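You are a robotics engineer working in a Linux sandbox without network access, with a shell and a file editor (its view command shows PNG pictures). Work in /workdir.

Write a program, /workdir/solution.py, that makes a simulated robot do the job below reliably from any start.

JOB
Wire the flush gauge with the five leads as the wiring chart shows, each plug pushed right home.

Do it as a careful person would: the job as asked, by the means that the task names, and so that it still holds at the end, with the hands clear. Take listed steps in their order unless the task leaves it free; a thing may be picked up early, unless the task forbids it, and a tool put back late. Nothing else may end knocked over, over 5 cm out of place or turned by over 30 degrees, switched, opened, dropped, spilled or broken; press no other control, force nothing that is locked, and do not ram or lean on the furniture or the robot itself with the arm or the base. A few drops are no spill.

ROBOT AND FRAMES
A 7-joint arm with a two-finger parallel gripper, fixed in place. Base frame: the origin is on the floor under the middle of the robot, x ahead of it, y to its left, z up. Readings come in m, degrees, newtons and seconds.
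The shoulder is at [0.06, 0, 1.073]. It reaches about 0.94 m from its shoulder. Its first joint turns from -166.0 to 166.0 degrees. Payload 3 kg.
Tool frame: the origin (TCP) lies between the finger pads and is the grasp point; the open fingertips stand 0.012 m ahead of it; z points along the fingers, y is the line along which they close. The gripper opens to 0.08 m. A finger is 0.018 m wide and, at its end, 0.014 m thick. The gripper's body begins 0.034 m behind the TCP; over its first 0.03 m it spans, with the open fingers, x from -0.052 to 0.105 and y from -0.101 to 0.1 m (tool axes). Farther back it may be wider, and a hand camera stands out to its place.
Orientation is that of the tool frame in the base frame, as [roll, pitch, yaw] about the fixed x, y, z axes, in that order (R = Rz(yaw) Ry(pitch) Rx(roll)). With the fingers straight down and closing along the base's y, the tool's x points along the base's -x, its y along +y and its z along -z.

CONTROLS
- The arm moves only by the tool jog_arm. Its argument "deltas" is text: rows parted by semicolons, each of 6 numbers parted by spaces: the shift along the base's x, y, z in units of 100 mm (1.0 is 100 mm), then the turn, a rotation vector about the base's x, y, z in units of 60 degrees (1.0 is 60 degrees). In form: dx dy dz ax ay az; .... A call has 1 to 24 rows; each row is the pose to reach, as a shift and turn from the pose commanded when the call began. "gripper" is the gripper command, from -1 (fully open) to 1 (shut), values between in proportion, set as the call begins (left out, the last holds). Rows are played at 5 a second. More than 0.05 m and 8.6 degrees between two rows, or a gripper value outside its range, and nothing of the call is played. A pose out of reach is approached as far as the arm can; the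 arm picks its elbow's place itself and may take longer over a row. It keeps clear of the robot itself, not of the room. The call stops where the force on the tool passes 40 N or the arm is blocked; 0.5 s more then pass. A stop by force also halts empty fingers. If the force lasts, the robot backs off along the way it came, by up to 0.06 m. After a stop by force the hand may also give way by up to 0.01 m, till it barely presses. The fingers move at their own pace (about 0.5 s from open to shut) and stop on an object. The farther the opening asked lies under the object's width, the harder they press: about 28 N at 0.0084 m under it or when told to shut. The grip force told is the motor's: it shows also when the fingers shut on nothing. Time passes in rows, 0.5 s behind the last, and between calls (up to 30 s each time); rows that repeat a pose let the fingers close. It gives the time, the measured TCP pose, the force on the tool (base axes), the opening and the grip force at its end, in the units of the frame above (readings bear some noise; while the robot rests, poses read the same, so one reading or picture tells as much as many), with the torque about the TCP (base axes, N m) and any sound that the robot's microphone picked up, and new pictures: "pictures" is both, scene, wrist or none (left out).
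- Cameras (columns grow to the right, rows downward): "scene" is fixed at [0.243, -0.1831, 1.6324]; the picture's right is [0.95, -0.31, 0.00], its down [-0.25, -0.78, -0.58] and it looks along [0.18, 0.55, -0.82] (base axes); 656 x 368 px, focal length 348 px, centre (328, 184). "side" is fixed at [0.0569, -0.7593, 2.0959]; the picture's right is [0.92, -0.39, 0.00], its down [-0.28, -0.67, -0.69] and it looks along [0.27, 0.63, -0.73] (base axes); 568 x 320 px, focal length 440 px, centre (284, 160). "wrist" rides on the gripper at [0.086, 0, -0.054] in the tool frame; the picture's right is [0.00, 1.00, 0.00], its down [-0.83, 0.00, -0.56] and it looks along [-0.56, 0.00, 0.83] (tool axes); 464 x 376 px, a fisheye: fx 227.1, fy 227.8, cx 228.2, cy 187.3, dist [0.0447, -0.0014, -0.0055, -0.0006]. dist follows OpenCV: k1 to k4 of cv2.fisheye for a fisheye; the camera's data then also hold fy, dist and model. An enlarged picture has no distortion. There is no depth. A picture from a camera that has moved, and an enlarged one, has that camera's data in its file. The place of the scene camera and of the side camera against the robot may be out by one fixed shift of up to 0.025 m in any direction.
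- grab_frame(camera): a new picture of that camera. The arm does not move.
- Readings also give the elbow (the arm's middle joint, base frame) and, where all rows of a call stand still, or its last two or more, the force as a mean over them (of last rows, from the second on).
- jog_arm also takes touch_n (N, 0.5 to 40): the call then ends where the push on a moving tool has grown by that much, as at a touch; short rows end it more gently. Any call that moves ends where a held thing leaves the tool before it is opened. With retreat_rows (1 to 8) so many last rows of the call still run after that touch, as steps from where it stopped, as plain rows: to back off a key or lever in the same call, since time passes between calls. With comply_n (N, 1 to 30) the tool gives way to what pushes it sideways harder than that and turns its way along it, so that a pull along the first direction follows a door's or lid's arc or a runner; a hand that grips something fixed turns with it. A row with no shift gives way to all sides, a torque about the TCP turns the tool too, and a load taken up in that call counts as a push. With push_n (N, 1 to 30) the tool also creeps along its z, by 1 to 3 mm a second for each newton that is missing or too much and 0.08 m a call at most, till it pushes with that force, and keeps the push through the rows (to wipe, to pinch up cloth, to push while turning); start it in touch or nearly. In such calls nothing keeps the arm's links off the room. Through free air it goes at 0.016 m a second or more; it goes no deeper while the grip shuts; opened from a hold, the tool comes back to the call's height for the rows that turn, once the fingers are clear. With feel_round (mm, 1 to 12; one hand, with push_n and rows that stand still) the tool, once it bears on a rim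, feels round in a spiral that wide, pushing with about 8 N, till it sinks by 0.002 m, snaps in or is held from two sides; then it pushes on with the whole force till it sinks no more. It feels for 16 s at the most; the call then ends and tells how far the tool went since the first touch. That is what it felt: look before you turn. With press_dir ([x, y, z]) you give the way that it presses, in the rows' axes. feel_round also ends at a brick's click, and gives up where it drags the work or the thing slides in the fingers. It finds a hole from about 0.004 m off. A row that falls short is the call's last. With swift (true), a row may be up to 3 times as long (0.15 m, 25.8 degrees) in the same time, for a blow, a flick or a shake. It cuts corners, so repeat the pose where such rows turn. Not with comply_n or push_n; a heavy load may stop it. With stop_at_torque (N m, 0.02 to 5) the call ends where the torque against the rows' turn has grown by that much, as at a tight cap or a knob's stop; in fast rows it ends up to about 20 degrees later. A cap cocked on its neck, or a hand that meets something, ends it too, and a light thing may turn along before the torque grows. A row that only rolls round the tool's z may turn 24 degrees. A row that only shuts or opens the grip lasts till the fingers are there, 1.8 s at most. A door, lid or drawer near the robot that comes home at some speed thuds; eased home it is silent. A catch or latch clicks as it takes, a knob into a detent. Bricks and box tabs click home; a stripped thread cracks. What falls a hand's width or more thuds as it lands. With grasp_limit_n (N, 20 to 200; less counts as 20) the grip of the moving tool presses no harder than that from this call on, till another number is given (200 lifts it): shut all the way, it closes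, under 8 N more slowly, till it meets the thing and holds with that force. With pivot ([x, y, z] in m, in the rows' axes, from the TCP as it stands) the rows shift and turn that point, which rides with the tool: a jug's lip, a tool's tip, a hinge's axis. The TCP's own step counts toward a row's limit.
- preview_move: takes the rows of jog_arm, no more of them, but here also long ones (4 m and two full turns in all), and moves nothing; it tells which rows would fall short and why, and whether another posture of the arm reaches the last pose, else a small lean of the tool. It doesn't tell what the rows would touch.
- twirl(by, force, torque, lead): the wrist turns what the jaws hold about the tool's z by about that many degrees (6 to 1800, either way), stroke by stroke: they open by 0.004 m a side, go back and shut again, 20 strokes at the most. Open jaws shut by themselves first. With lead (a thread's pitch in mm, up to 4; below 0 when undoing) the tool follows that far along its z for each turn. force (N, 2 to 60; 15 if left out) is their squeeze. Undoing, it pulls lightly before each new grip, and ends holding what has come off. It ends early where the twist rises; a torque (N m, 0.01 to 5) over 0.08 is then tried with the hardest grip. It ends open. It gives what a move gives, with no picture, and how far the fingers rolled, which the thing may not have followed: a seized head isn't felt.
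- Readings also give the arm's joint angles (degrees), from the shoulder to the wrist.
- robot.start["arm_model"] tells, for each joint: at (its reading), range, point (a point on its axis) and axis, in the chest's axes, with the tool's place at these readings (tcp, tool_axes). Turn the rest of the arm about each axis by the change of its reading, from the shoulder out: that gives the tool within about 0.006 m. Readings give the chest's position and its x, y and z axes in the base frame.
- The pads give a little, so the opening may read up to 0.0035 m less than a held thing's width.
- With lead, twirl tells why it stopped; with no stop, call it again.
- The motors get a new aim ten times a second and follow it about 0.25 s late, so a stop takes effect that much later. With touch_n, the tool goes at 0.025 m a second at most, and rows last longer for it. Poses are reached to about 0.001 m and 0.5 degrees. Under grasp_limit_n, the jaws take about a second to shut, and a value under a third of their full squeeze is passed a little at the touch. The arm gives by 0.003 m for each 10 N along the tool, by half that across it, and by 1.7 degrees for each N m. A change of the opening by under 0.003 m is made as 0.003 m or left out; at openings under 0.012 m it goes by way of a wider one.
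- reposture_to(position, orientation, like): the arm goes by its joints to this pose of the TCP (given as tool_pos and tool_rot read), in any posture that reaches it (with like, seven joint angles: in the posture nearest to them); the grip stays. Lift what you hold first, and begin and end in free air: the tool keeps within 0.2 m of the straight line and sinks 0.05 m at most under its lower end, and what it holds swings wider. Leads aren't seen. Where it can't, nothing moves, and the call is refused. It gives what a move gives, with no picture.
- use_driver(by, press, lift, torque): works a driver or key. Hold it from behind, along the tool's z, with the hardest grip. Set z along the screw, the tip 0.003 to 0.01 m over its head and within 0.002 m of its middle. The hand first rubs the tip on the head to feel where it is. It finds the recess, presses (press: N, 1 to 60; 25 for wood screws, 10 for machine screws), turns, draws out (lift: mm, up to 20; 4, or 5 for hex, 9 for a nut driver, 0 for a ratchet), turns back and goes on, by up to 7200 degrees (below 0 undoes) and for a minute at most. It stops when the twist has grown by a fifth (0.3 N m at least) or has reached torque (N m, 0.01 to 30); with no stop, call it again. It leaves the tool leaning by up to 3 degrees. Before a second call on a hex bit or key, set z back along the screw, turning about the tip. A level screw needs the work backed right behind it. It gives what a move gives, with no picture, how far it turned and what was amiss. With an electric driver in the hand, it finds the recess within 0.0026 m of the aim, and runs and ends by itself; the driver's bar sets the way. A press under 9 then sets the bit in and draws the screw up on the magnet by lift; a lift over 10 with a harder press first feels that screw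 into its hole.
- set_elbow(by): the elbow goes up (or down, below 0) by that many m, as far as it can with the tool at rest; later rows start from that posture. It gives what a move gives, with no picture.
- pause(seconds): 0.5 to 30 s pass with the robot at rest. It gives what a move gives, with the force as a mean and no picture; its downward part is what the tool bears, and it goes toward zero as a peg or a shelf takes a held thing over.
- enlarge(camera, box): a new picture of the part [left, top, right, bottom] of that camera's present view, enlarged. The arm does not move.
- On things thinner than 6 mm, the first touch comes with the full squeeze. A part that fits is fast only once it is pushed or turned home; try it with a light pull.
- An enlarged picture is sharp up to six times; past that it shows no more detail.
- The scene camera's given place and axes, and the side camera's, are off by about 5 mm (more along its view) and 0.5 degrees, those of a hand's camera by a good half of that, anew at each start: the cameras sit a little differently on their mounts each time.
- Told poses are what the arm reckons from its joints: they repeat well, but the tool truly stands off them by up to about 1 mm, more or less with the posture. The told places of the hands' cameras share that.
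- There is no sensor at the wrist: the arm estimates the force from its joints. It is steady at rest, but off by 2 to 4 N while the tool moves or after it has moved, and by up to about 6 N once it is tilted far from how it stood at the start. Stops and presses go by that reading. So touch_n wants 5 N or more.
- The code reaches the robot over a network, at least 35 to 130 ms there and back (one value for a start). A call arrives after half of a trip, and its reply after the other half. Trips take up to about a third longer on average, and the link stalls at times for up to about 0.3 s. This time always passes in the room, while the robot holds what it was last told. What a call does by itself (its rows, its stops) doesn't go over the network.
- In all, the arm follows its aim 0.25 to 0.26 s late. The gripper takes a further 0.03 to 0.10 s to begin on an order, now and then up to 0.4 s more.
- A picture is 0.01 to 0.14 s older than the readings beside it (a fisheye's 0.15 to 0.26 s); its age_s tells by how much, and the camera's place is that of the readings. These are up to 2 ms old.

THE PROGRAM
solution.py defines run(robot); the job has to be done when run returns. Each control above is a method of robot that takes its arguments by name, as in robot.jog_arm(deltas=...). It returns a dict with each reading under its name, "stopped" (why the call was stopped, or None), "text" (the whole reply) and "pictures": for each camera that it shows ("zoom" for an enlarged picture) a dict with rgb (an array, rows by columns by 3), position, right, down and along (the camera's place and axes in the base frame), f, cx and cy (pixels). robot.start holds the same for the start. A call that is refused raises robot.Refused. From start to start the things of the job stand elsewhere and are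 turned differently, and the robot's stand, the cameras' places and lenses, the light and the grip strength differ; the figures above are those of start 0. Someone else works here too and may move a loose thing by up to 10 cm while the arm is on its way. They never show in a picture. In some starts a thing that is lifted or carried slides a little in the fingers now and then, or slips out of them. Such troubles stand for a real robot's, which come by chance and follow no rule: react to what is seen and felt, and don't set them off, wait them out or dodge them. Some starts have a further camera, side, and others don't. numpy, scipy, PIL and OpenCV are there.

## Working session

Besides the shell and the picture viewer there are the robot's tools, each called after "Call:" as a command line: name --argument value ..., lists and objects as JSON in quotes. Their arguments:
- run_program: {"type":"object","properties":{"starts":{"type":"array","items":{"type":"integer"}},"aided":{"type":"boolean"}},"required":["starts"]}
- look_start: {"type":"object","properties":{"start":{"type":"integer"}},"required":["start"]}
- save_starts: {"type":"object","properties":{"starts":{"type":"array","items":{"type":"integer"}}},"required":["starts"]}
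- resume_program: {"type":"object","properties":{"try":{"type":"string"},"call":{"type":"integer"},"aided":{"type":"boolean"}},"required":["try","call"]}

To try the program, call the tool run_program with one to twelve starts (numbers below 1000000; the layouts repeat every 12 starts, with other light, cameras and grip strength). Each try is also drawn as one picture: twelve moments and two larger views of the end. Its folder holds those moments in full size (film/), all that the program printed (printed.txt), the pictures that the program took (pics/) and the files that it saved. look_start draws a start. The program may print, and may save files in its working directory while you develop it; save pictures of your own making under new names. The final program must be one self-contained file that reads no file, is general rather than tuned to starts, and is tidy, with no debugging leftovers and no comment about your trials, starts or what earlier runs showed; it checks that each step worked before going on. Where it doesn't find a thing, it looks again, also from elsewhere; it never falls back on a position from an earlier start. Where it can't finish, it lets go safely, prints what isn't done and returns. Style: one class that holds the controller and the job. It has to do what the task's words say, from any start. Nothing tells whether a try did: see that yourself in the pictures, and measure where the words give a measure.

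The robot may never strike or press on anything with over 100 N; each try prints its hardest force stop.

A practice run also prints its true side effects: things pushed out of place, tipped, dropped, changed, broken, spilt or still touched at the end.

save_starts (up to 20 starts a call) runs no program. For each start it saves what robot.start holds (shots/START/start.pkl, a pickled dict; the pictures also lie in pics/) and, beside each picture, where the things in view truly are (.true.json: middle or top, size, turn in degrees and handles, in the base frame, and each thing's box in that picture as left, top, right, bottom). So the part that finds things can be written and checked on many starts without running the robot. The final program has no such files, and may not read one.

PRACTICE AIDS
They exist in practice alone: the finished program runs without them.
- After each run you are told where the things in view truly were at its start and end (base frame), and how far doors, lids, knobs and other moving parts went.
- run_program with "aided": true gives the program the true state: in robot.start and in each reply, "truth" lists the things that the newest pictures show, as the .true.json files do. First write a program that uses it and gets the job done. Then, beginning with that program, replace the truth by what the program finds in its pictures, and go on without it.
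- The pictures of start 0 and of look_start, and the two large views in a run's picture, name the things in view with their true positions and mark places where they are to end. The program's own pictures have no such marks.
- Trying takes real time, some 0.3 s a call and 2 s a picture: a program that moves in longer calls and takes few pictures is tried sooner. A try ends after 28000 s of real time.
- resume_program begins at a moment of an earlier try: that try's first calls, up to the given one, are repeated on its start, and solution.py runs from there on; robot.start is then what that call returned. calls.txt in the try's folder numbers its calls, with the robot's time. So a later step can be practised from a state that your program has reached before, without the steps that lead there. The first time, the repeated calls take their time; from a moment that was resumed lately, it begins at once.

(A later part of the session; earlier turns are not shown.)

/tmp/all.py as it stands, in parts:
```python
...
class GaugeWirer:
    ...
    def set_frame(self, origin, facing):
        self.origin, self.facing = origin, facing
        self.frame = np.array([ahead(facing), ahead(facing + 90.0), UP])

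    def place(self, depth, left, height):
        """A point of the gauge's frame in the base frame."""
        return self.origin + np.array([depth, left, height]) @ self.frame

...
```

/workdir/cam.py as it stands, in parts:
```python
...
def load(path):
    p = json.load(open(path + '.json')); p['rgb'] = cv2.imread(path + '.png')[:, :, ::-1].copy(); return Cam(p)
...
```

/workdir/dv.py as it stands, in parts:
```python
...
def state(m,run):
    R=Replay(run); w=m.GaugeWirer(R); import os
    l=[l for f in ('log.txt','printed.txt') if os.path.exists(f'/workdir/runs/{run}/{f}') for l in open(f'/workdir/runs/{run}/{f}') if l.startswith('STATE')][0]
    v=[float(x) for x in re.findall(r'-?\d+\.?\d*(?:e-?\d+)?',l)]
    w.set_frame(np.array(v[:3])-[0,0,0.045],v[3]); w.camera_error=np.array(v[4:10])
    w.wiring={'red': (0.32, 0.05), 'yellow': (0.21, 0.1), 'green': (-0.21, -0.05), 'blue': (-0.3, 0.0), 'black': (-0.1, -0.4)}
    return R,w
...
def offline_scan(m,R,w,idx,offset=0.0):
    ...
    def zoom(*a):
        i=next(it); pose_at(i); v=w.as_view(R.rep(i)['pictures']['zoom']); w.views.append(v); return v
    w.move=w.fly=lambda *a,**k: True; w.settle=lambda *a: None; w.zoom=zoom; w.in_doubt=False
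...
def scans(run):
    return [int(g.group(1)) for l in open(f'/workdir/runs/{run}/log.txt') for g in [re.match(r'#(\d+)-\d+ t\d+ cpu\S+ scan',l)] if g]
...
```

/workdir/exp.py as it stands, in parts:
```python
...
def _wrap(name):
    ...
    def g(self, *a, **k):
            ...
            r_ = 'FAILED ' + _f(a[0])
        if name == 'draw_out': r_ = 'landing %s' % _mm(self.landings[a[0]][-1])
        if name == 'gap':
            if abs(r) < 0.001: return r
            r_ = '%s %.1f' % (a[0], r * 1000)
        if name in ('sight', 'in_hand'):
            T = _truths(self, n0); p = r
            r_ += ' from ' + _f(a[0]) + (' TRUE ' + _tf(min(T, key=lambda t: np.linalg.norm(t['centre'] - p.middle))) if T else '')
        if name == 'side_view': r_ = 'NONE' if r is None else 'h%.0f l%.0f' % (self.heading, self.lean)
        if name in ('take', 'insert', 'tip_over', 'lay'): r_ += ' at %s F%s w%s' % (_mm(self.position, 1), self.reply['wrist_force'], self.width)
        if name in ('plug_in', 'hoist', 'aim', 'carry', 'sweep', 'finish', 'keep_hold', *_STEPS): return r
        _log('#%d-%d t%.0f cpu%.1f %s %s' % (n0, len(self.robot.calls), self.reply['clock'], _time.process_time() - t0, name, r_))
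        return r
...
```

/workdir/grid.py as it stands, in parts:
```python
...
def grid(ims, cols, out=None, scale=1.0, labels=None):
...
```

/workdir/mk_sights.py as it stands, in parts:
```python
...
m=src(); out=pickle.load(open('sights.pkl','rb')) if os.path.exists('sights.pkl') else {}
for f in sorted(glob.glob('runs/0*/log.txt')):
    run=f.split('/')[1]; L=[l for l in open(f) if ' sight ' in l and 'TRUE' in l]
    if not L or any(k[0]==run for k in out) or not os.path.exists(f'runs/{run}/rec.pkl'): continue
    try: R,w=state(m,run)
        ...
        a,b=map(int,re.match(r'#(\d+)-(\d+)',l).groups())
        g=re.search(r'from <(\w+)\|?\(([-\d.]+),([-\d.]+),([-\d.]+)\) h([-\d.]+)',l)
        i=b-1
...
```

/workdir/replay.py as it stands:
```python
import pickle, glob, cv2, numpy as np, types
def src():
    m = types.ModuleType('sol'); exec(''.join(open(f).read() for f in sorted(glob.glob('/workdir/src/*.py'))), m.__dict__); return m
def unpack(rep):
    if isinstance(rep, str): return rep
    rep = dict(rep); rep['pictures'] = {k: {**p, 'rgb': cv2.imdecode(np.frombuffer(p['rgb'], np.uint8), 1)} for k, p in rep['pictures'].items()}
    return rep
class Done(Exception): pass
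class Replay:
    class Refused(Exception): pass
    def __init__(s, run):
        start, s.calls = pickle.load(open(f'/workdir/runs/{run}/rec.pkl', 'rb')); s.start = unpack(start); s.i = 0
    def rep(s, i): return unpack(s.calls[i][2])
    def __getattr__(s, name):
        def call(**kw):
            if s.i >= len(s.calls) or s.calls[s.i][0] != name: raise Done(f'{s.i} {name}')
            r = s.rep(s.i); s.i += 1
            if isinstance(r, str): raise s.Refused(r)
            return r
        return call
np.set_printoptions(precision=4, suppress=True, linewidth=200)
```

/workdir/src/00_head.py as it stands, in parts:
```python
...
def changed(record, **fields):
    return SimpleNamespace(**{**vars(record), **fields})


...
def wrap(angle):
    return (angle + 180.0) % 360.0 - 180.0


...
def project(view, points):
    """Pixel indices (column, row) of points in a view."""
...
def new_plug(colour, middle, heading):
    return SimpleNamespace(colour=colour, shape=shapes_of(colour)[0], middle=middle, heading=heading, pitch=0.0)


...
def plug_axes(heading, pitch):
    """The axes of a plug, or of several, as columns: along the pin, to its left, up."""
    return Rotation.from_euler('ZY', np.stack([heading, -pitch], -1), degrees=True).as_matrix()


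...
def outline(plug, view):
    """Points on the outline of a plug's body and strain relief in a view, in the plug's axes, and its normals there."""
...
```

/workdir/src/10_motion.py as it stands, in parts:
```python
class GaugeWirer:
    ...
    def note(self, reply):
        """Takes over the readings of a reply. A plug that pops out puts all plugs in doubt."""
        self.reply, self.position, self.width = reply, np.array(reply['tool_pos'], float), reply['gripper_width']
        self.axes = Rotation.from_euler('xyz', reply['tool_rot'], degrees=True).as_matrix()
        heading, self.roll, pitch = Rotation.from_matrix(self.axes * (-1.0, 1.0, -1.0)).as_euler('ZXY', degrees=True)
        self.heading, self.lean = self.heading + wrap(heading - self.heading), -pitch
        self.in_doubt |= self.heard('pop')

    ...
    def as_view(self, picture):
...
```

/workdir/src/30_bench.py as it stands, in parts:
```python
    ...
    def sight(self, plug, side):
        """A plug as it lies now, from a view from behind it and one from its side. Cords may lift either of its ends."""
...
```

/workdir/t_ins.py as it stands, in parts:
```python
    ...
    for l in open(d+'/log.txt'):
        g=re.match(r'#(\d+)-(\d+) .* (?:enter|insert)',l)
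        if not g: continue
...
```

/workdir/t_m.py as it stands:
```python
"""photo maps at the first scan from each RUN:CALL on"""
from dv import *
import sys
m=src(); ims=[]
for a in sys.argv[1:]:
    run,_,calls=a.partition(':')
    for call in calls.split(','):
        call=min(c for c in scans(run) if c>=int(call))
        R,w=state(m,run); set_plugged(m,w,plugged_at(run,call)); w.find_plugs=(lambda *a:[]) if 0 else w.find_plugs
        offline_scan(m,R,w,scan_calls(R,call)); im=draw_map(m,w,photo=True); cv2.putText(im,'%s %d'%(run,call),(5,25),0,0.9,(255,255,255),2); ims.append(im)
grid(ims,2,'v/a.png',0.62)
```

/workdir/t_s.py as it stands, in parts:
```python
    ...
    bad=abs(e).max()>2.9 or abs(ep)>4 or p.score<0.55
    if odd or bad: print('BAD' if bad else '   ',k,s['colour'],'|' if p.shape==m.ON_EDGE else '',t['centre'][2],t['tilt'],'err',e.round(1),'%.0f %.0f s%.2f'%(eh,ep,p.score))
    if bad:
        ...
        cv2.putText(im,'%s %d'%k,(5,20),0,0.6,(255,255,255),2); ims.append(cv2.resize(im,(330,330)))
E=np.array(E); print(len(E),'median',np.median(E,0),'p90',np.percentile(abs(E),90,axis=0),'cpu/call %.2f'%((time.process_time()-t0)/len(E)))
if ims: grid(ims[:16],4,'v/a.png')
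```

```bash
cd /workdir; for r in 4 7 16 19; do echo == $r; grep -h "^X\| sight \| take " runs/027_start$r/log.txt | sed "s/  */ /g; s/\[ /[/g; s/'//g" | cut -c1-170; done
```

```text
== 4
#50-52 t89 cpu1.6 sight <black(-111.9,-230.2,6.9) h-96.8 p-1.2 s0.76> from <black(-112.0,-231.0,7.2) h-94.9 p0.0 s0.91> TRUE bla(-111,-227,6) h-97 t90
#52-56 t98 cpu0.0 take None at (-111.6,-227.9,15.8) F[2.2, 1.8, 1.5] w0.018
X home <P(-19.8,-100.0,53.9) h0 l15 r0> truth-tcp [-0.1 -0.3 -8.7] h0 t91 expected [2.6 0. -8.9]
X {} pre[-16. 0.5 0. ]f T8[-5.8 -0.5 -0.3]f T20[2. 0.3 -0.2]* l-0.5 pop [-0.5 -0.8 -9.3] h0 t91
X {dz: 0.8} pre[-16.2 -0.2 -0.6]f T8[-6. -0.2 -0.5]f T20[2.3 0.1 -0.3]* l-0.3 pop 
X {dz: -0.8} pre[-15.2 -0.2 -0.2]f T8[-7.3 0. 1. ] T20[2.3 0.1 0.9]* l0.0 pop 
X {dz: 1.6} pre[-16.2 0.7 0.3]f T8[-5.5 -0.4 -0.5]f T20[2. 0.2 -0.5]* l-0.6 pop 
X {dz: -1.6} pre[-16.5 -0. 0.4]f T8[-6.6 0.3 -0.7]f T20[-6.7 0.5 -0.6] l-0.2 [-0.1 -0.9 -9. ] h0 t88
X {dz: 2.4} pre[-16.5 -0. 0.4]f T8[-6.7 0.3 -1. ] T20[2.2 0.1 -1. ]* l-0.2 pop 
X {dz: -2.4} pre[-16.6 -0.4 0.1]f T8[-6.5 0.5 -0.2]f T20[-6.5 0.6 -0.4] l-0.4 
X {dy: 0.8} pre[-16.1 0.1 -0.5]f T8[-7.1 -0.2 1.2] T20[2.3 -0.2 0.7]* l-0.3 pop 
X {dy: -0.8} pre[-15.8 -0.1 0.2]f T8[-6.4 0.6 1.1] T20[2.2 0.8 0.9]* l-0.2 pop [-0.1 -0.8 -9.6] h0 t88
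X {dy: 1.6} pre[-16. -0.4 -0.5]f T8[-6.7 0.6 0.4]f T20[-6.7 0.6 0.9] l-0.3 
X {dy: -1.6} pre[-16.1 0.1 0.2]f T8[-6. 0.6 -0.1]f T20[2.4 1.5 0.7]* l-0.4 pop 
X {dy: 2.4} pre[-16.7 -0.4 0.2]f T8[-6.6 0.8 0.2] T20[-6.5 0.7 0. ] l-0.3 
X {dy: -2.4} pre[-15.8 -0.5 0.1]f T8[-6.5 0.3 -0.1]f T20[-6.4 0.4 -0.1] l-0.6 [-0.1 -0.2 -8.7] h0 t88
X {dr: 4} pre[-17. 0.4 0.7]f T8[-5.1 -0. 0.4]f T20[-4.6 -0.1 0.9] l-0.4 [-0.4 0.4 -8.6] h0 t89
X {dr: -4} pre[-15.5 0. 0.2]f T8[-6.1 -0.2 0.6]f T20[-4.8 0.9 0.5] l-0.1 [-0.7 -0.6 -9.5] h0 t89
X {dh: 3} pre[-15.9 -0.1 0.1]f T8[-6.6 0.1 0.5] T20[1.9 0.3 0.7]* l0.0 pop [-0. -0.3 -9.1] h3 t89
X {dh: -3} pre[-16. -0.6 -0.2]f T8[-6.7 0.4 0.5] T20[2.1 0.2 0.6]* l-0.2 pop [-0.3 -0.3 -8.8] h-3 t89
X {dp: 4} pre[-15.9 0.4 0.6]f T8[-6.4 -0.3 0.6] T20[-1.4 0.1 0.9]f l-0.2 [0.1 -0.8 -9.2] h0 t94
X {dp: -4} pre[-16.1 0.1 0.5]f T8[-5.6 0.1 -0.1]f T20[2.1 0.3 0. ]* l-0.3 pop [-0.6 -0.4 -9.4] h0 t86
X {dp: 8} pre[-16.6 -0.4 -0.6]f T8[-7. -0.1 -0.5] T20[-4.7 -0.3 0.7] l-0.3 [1.6 -0.2 -8.9] h0 t97
X {dp: -8} pre[-16. 0.1 0. ]f T8[-5.5 0.5 0.1]f T20[-2.9 0.3 0. ] l-0.4 [-1.8 -0.3 -9.2] h0 t81
X {} pre[-15.9 0.5 -0.3]f T8[-5.8 -0.3 0.2]f T20[2.5 0.3 0.5]* l-0.2 pop [-0.4 -0.5 -9.3] h0 t90
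== 7
#50-52 t78 cpu1.6 sight <black(-80.3,266.2,6.2) h94.7 p-0.2 s0.85> from <black(-81.0,270.0,7.2) h95.0 p0.0 s0.86> TRUE bla(-81,264,7) h95 t90
#52-56 t86 cpu0.0 take None at (-80.0,263.2,15.8) F[-0.6, 1.2, 0.5] w0.0182
X home <P(-20.3,-100.0,54.6) h-0 l14 r0> truth-tcp [2.2 0.4 -8.2] h1 t97 expected [3.1 0. -9.6]
X {} pre[-16.3 0.3 0. ]f T8[-9.2 -0. -0.2] T20[-8.9 -0. -0.9] l-0.3 [1.9 -0.4 -8.9] h0 t97
X {dz: 0.8} pre[-16. 0.5 0. ]f T8[-9.1 -0.3 -0.3] 
X {dz: -0.8} pre[-16.4 0.2 -0.1]f T8[-8.9 -0. -0.3] 
X {dz: 1.6} pre[-16.3 -0. -0.3]f T8[-9. -0. 0.] T20[-8.9 -0. -0.1] l-0.3 
X {dz: -1.6} pre[-16.2 0.4 -0.2]f T8[-6.8 0.1 -1.4]f T20[-0.2 0.2 -1. ]* l-0.7 pop [1.3 0.4 -8.4] h0 t96
X {dz: 2.4} pre[-16.1 -0.2 -0.2]f T8[-8.9 0.4 -0.4] 
X {dz: -2.4} pre[-15.5 0.5 0.1]f T8[-6.9 -0.2 -0.7]f T20[-4.6 0.2 -0.9] l-0.3 
X {dy: 0.8} pre[-16.3 0.3 0. ]f T8[-8.5 -0.1 -1.4] T20[-1.4 -0.3 -2.4]f l-0.5 
X {dy: -0.8} pre[-16.4 0.1 0. ]f T8[-7. 0.6 -1.8]f T20[0.4 1. -1.1]* l-0.7 pop [1.3 0. -8.5] h0 t93
X {dy: 1.6} pre[-16.3 -0.5 -0.1]f T8[-8. -0.6 -0.3] T20[-0.1 -0.8 0.1]* l-0.1 pop 
X {dy: -1.6} pre[-15.7 -0.3 -0.6]f T8[-8.9 -0. 0.1] 
X {dy: 2.4} pre[-15.8 -0.5 -0.1]f T8[-9.2 0.5 -0.4] 
X {dy: -2.4} pre[-16.1 -0.3 -0.1]f T8[-9. 0.2 -0.4] T20[-8.9 0.3 -0.6] l-0.7 [2. 0.5 -9.2] h0 t92
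X {dr: 4} pre[-16.4 -0.4 -0.2]f T8[-6.9 0.1 -0.2]f T20[-6.6 0.4 0.1] l-0.7 [2.5 0.8 -9.3] h0 t92
X {dr: -4} pre[-16.3 0.1 0.3]f T8[-7.4 -0.2 -0.1] T20[-6.8 0.2 -0. ] l-0.5 [1.4 -0.6 -9.8] h0 t92
X {dh: 3} pre[-15.7 -0.1 -0.5]f T8[-6.7 0.4 -0.1] T20[-0.2 0.8 0.1]* l-0.3 pop [1.6 0.4 -9.6] h3 t92
X {dh: -3} pre[-16. -0.2 -0.3]f T8[-6.7 -0.1 -0.1]f T20[-0.2 0.1 0.3]* l-0.9 pop [1.6 0. -9.3] h-3 t91
X {dp: 4} pre[-16. -0.3 0.3]f T8[-7.2 0.4 -0.1] T20[-4.5 0.3 0.1] l-0.0 [2.8 0.4 -9.9] h0 t96
X {dp: -4} pre[-16.4 -0.3 -0.3]f T8[-6.9 0.2 -0.2] T20[-0. 0.4 -0.1]* l-0.3 pop [1.1 -0.2 -9.7] h0 t88
X {dp: 8} pre[-15.9 -0.3 0.4]f T8[-6.8 0.2 0.3]f T20[-7. -0. 0.2] l-0.4 [3.1 0.2 -9.8] h0 t100
X {dp: -8} pre[-16.4 -0.4 -0.4]f T8[-7.1 0.3 -0.4] T20[-3.5 0.4 -0.5] l-0.8 [0.6 0.3 -9.4] h0 t84
X {} pre[-15.7 0.2 0.3]f T8[-7.1 -0. -0.4]f T20[0.1 0.2 -0.2]* l-0.7 pop [1.6 0.4 -9.3] h0 t93
== 16
#50-52 t83 cpu1.7 sight <black(-111.8,-230.3,6.0) h-97.1 p-0.3 s0.76> from <black(-112.0,-230.0,7.2) h-95.0 p0.0 s0.91> TRUE bla(-112,-227,6) h-97 t90
#52-56 t92 cpu0.0 take None at (-111.7,-227.9,16.0) F[0.2, 1.8, 1.3] w0.0181
X home <P(-19.7,-100.0,55.0) h0 l14 r0> truth-tcp [-0.4 -0.3 -9.4] h0 t93 expected [2.5 -0. -10. ]
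X {} pre[-16.4 -0.1 0.4]f T8[-5.7 -0.1 -1. ]f T20[2.7 0.6 -0.7]* l-0.9 pop [-1.2 0.1 -9.7] h0 t92
X {dz: 0.8} pre[-15.5 -0.1 -0.6]f T8[-5.8 -0. -0.4]f T20[2.7 0.1 -1.2]* l-0.4 pop 
X {dz: -0.8} pre[-16.6 -0.1 0.4]f T8[-6.2 -0.1 0.2] T20[2.6 0.5 0.6]* l-0.5 pop 
X {dz: 1.6} pre[-15.8 0.3 -0.1]f T8[-6.1 -0.8 -0.4]f T20[2.8 0.2 -1.8]* l-0.2 pop 
X {dz: -1.6} pre[-15.4 -0.1 -0.1]f T8[-6.7 0.6 1.4] T20[2.8 0.6 1.3]* l-0.5 pop [-1.3 0.2 -9.7] h0 t90
X {dz: 2.4} pre[-15.3 -0.1 -0.7]f T8[-6.3 0.3 -0. ]f T20[-6.3 0.4 -0.1] l-0.2 
X {dz: -2.4} pre[-15.4 0.5 -0.5]f T8[-5.5 -0.1 1.4] T20[2.7 0.4 1.8]* l-0.1 pop 
X {dy: 0.8} pre[-15.9 0.4 0.5]f T8[-5.7 -0.1 -0.4]f T20[2.8 -0.3 -0.2]* l-0.5 pop 
X {dy: -0.8} pre[-16. 0.3 0.5]f T8[-6.1 -0.8 -0.2]f T20[-5.5 0.2 -0.6] l-0.1 [-0.9 0.2 -9.7] h0 t91
X {dy: 1.6} pre[-16.2 -0. 0.4]f T8[-6.2 -0.1 -0.4]f T20[2.9 -1. -0.4]* l-0.4 pop 
X {dy: -1.6} pre[-16.3 0.3 -0.3]f T8[-6.2 -0.4 -0.8]f T20[-6.2 -0.4 -0.8] l-0.1 
X {dy: 2.4} pre[-16.3 0.5 -0.4]f T8[-6.4 0.2 -0.1]f T20[-6.3 0.3 -0.3] l-0.3 
X {dy: -2.4} pre[-16.3 -0.2 0.1]f T8[-6.4 0.3 -0.8]f T20[-6.4 0.2 -0.6] l0.0 [-1.3 0.1 -9.8] h0 t91
X {dr: 4} pre[-15.5 -0.5 -0.1]f T8[-5.6 -0.4 -0.6]f T20[-4.2 0.5 -0.5] l-0.3 [-0.9 0.8 -10.2] h0 t90
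X {dr: -4} pre[-15.4 0.1 0.7]f T8[-6. 0.1 -0.8]f T20[-4.3 0.5 -0.4] l-0.3 [-0.7 -1. -9.6] h0 t90
X {dh: 3} pre[-16.1 -0.1 0.3]f T8[-7.2 0. 1.3] T20[1.4 0.7 1.3]* l0.1 pop [-0.2 0.2 -10.8] h3 t89
X {dh: -3} pre[-16.7 0.9 0.1]f T8[-7.5 0.3 1.2] T20[1.4 0.1 1.3]* l0.0 pop [-0.6 -0.2 -10.8] h-3 t89
X {dp: 4} pre[-17.1 0.2 -0.7]f T8[-8.1 -0.9 0.4] T20[-8.1 -0.2 -0.2] l-0.6 [1.7 -0.1 -12. ] h0 t90
X {dp: -4} pre[-15.5 -0.1 0.2]f T8[-7.6 0.2 -0.9]f T20[-7.6 0.2 -1. ] l-0.3 [-0. -0.2 -12.4] h0 t82
X {dp: 8} pre[-16.9 0.1 -0.3]f T8[-8.6 0.2 -0.4] T20[-8.5 0.6 -0.9] l-0.6 [2.6 -0.7 -12.2] h0 t94
X {dp: -8} pre[-15.9 -0.9 -0.1]f T8[-7.5 0.4 -0.6]f T20[-7.4 0.5 -0.7] l-0.4 [-1.5 0.2 -12.9] h0 t79
X {} pre[-16.4 -0.3 0.1]f T8[-8.8 -0.6 -1.1] T20[-8.6 -0.6 -1.5] l-1.0 [1.9 -0.3 -14. ] h0 t84
== 19
#50-52 t74 cpu2.0 sight <black(-80.8,266.7,6.8) h94.7 p-0.1 s0.81> from <black(-81.0,265.0,7.2) h95.0 p0.0 s0.85> TRUE bla(-81,263,7) h95 t90
#52-56 t82 cpu0.0 take None at (-80.2,263.7,15.8) F[-0.2, 0.3, 2.8] w0.0182
X home <P(-20.2,-100.0,54.1) h0 l14 r0> truth-tcp [-0.9 -0.3 -8.4] h0 t90 expected [3. -0. -9.1]
X {} pre[-16. 0.1 0.2]f T8[-5.8 -0.1 0.2]f T20[3. -0.8 0.3]* l-0.2 pop [-1.3 0. -8.6] h0 t90
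X {dz: 0.8} pre[-15.8 -0.1 0.8]f T8[-5.5 0.1 -0.5]f T20[3. -0.8 -0.6]* l-0.3 pop 
X {dz: -0.8} pre[-16.6 0.1 -0.2]f T8[-6.6 -0.4 0.7] T20[2.8 -0.7 0.8]* l-0.1 pop 
X {dz: 1.6} pre[-15.9 -0.3 -0.4]f T8[-5.3 0.2 -0. ]f T20[2.9 -0.7 -1.1]* l-0.3 pop 
X {dz: -1.6} pre[-15.9 -0.6 -0.4]f T8[-5.3 0.1 0.5]f T20[-5.8 0.3 2.1] l-0.4 [-0.6 -0.3 -8.4] h0 t90
X {dz: 2.4} pre[-15.7 0.5 0.3]f T8[-5.5 0.2 -0.3]f T20[3.1 -0.7 -1.9]* l-0.3 pop 
X {dz: -2.4} pre[-16. 0.3 -0.2]f T8[-6. 0. -1.1] T20[-5.9 -0.2 -1.2] l-0.3 
X {dy: 0.8} pre[-16.6 0. -0.3]f T8[-5.9 0.1 -0.3]f T20[-6. 0.1 0.7] l0.1 
X {dy: -0.8} pre[-16. 0. -0.]f T8[-6.3 -0.6 -0. ] T20[2.9 -0.4 0.4]* l-0.1 pop [-1.3 -0.3 -8.2] h0 t89
X {dy: 1.6} pre[-15.9 0.5 -0.2]f T8[-5.8 -0.3 0.2]f T20[-5.8 -0.1 0.2] l-0.5 
X {dy: -1.6} pre[-16.1 -0.2 0.2]f T8[-6.4 0.2 0.4] T20[3. 0.5 0.2]* l-0.1 pop 
X {dy: 2.4} pre[-16.1 -0.2 -0.7]f T8[-6. 0.3 0.8]f T20[-6. 0.1 1. ] l-0.3 
X {dy: -2.4} pre[-15.8 -0.3 -0.3]f T8[-6.1 0.3 0.4] T20[-6.5 0.4 -0.9] l-0.1 [-0.9 0.2 -8.7] h0 t89
X {dr: 4} pre[-15.8 0.5 0.1]f T8[-5.7 -0.1 0.2]f T20[-4.2 -0.8 0.7] l-0.5 [-0.9 0.1 -8.6] h0 t89
X {dr: -4} pre[-16.2 0.4 -0.4]f T8[-5.3 0. 0.3]f T20[-3.7 -0.9 0.5] l-0.2 [-0.6 -0.3 -8.6] h0 t90
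X {dh: 3} pre[-15.2 0. -0.4]f T8[-6.2 -0.3 0.6] T20[2.6 -0.4 0.4]* l-0.2 pop [-0.6 0. -8.6] h3 t89
X {dh: -3} pre[-16.4 0.1 -0.1]f T8[-6.4 0.1 0.2] T20[2.5 -1. 0.4]* l-0.3 pop [-1.2 0. -8.4] h-3 t90
X {dp: 4} pre[-16. 0.3 -0.2]f T8[-5.9 -0.2 0.7]f T20[-1.8 -0.6 0.7] l-0.3 [-0.2 -0.1 -7.9] h0 t93
X {dp: -4} pre[-15.7 0.2 0.2]f T8[-5.7 -0.4 0.1]f T20[2.6 -0.6 -0.2]* l-0.6 pop [-1.3 0.3 -8.2] h0 t86
X {dp: 8} pre[-15.9 -0.1 -0.1]f T8[-6.2 0.1 0.4] T20[-3.7 -0.4 0.7] l-0.3 [-0.1 -0.1 -8.7] h0 t97
X {dp: -8} pre[-16.2 0.2 -0.3]f T8[-5.6 -0.4 -0.4]f T20[-3.7 -0.8 -0.1] l-0.7 [-2.2 -0.3 -8.1] h0 t82
X {} pre[-15.9 -0.3 -0.1]f T8[-6.4 0.3 0.2] T20[2.9 -0.5 0.4]* l-0.1 pop [-0.9 -0.3 -8.3] h0 t90
```

```bash
cd /workdir && python t_m.py 026_start1:50,126 026_start3:53,128,155 026_start9:96 026_start10:56,85,114,170
```

```text
Traceback (most recent call last):
  File "/workdir/t_m.py", line 8, in <module>
    call=min(c for c in scans(run) if c>=int(call))
ValueError: min() iterable argument is empty
```

View /workdir/v/a.png

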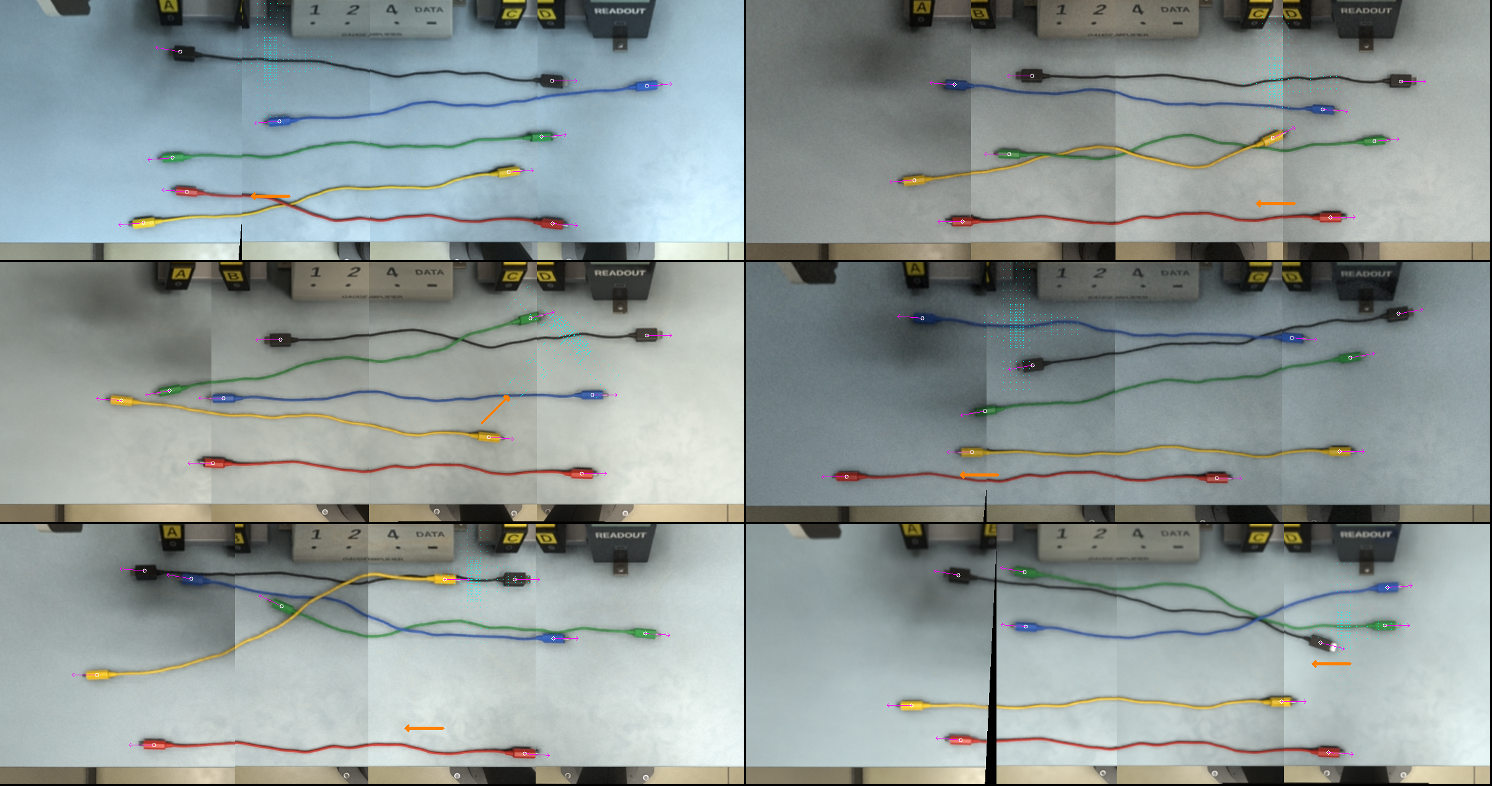

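```bash
cd /workdir && python - <<'E'
from dv import *
for r in (1,3,9,10): print(r,scans('026_start%d'%r))
E
python t_m.py 026_start1:50,120 026_start3:50,120,150 026_start9:90 026_start10:50,80,110,165
```

```text
1 [29, 57, 85, 128, 163]
3 [29, 58, 88, 130, 159]
9 [29, 56, 98, 124, 160]
10 [29, 59, 91, 119, 169]
```

View /workdir/v/a.png

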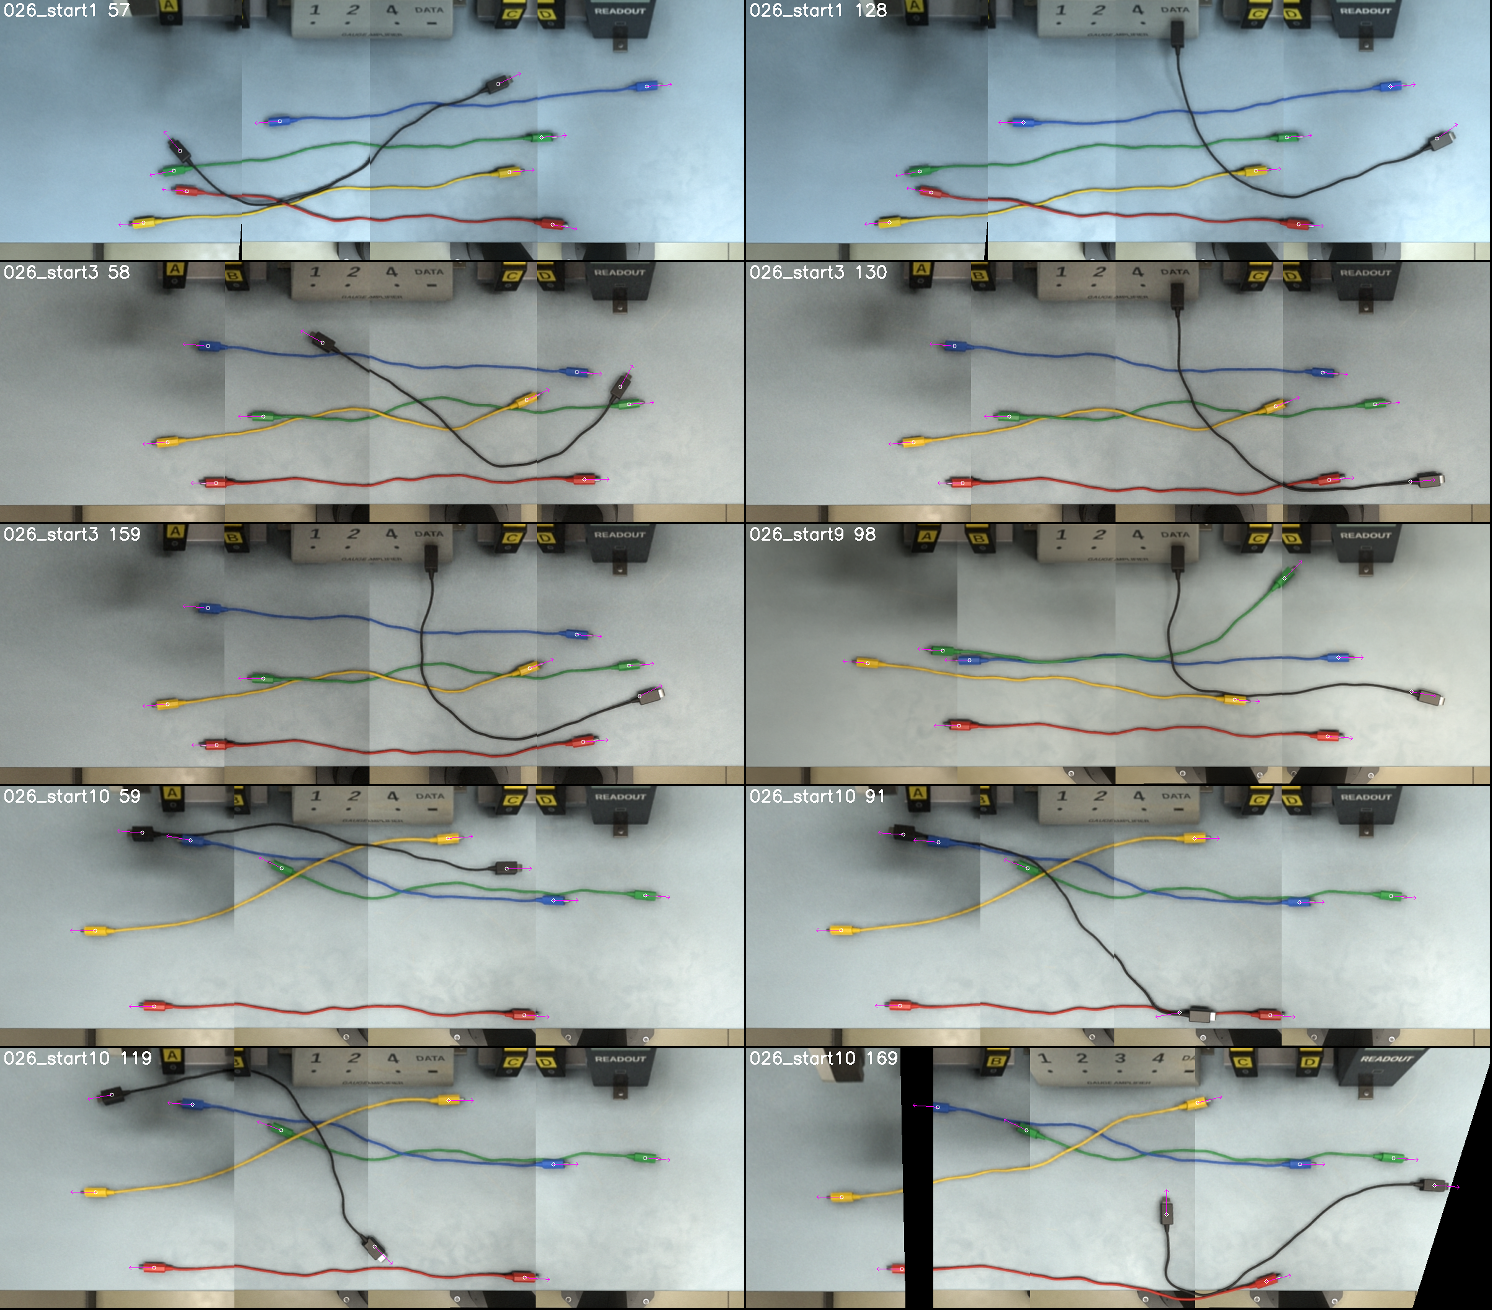

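```bash
cd /workdir && cat > mk_s2.py <<'E'
"""collects (side view, view from behind, guess, truth) of every logged sight into s2.pkl"""
from dv import *; import glob,os,re,pickle
m=src(); out=pickle.load(open('s2.pkl','rb')) if os.path.exists('s2.pkl') else {}
for f in sorted(glob.glob('runs/0*/log.txt')):
    run=f.split('/')[1]
    if run<'026' or any(k[0]==run for k in out) or not os.path.exists(f'runs/{run}/rec.pkl'): continue
    R,w=state(m,run); side=None
    def view(i):
        w.note(R.calls[i-1][2]); rep=R.rep(i); v=w.as_view(rep['pictures']['zoom']); v.rgb=v.rgb.astype(np.uint8); return v,rep
    for l in open(f):
        g=re.match(r'#(\d+)-(\d+)',l)
        if ' side_view ' in l: side=None if 'NONE' in l else view(int(g.group(2))-1)[0]
        if ' sight ' not in l or 'TRUE' not in l: continue
        i=int(g.group(2))-1
        g=re.search(r'from <(\w+)\|?\(([-\d.]+),([-\d.]+),([-\d.]+)\) h([-\d.]+)',l)
        v,rep=view(i); mid=w.place(*[float(x)/1000 for x in g.groups()[1:4]])
        T=[t for t in rep['truth'] if 'plug' in t['name'] and g.group(1) in t['name']]
        if not T: continue
        t=min(T,key=lambda t:np.linalg.norm(t['centre']-mid))
        out[run,i]=dict(view=v,side=side,colour=g.group(1),mid=mid,heading=float(g.group(5)),truth=t,origin=w.origin,facing=w.facing)
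pickle.dump(out,open('s2.pkl','wb')); print(len(out))
E
cat > t_s2.py <<'E'
from dv import *; import pickle,time,sys
m=src(); S=pickle.load(open('s2.pkl','rb')); R,w=state(m,'026_start1'); w.settle=lambda *a:None
ims=[]; E=[]; t0=time.process_time(); show=len(sys.argv)>2
for k,s in S.items():
    t=s["truth"]
    if len(sys.argv)>1 and not re.match(sys.argv[1],k[0]): continue
    if np.linalg.norm((s['mid']-t['centre'])[:2])>0.02: continue
    v,side=[x and m.changed(x,rgb=x.rgb.astype(np.float32)) for x in (s['view'],s['side'])]; w.set_frame(s['origin'],s['facing']); w.zoom=lambda *a:v
    p=w.sight(m.new_plug(s['colour'],s['mid'],s['heading']),side)
    A=m.plug_axes(p.heading,p.pitch); e=(p.middle-0.0015*A[:,0]-t['centre'])@m.plug_axes(p.heading,0.0)*1000
    eh=m.wrap(2*(p.heading-t['yaw']-90))/2; ep=p.pitch-(t['tilt']-90); E.append([*e,eh,ep,p.score])
    bad=abs(e).max()>1.9 or abs(ep)>3 or p.score<0.55
    if bad or show: print('BAD' if bad else '   ',k,s['colour'],'|' if p.shape==m.ON_EDGE else '',t['centre'][2],t['tilt'],'err',e.round(1),'%.0f %.0f s%.2f'%(eh,ep,p.score))
    if bad:
      for x in (v,side):
        if x is None: continue
        im=(255*(x.rgb[...,::-1]/255)**0.7).astype(np.uint8).copy()
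        for q in m.project(x,p.middle+m.outline(p,x)[0]@A.T): cv2.circle(im,tuple(q.round().astype(int)),1,(255,0,255),-1)
        cv2.putText(im,'%s %d'%k,(5,20),0,0.6,(255,255,255),2); ims.append(cv2.resize(im,(380,380)))
E=np.array(E); print(len(E),'median',np.median(E,0).round(2),'p90',np.percentile(abs(E),90,axis=0).round(2),'cpu/call %.2f'%((time.process_time()-t0)/len(E)))
if ims: grid(ims[:12],4,'v/a.png')
E
python mk_s2.py; python t_s2.py 0 1
```

```text
15
BAD ('026_start1', 108) black  0.748 85 err [ 3.  -1.5 -1.1] -0 -0 s0.78
    ('026_start1', 151) black  0.746 90 err [-1.2 -0.2 -0.1] 0 0 s0.79
BAD ('026_start1', 186) blue  0.747 90 err [-0.5 -2.3 -0.8] 0 0 s0.87
    ('026_start10', 142) black  0.746 90 err [-0.1  0.2 -0.9] 0 -1 s0.78
    ('026_start10', 192) black  0.746 90 err [ 1.2 -0.8 -0.2] 0 -0 s0.77
    ('026_start3', 111) black  0.746 90 err [-0.4  0.   1. ] -0 0 s0.83
BAD ('026_start3', 182) black  0.746 90 err [-2.4 -0.3  1. ] 0 0 s0.79
    ('026_start9', 79) black  0.746 90 err [-0.1  0.3 -0.6] -0 0 s0.83
    ('026_start9', 147) black  0.746 90 err [ 0.7 -0.1 -0.6] -0 -2 s0.79
    ('026_start9', 183) green  0.748 90 err [ 0.3 -0.5 -1.3] -0 0 s0.87
BAD ('027_start16', 51) black  0.746 90 err [1.9 0.1 0.2] -0 -0 s0.76
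BAD ('027_start19', 51) black  0.746 90 err [ 2.2 -0.2 -0.1] -0 -0 s0.81
    ('027_start4', 51) black  0.746 90 err [ 1.5 -0.3  1.2] 0 -0 s0.75
    ('027_start7', 51) black  0.746 90 err [ 0.3 -0.6 -0.4] -0 -0 s0.85
14 median [ 0.31 -0.21 -0.31 -0.13 -0.08  0.79] p90 [2.3  1.29 1.13 0.38 0.91 0.86] cpu/call 1.73
```

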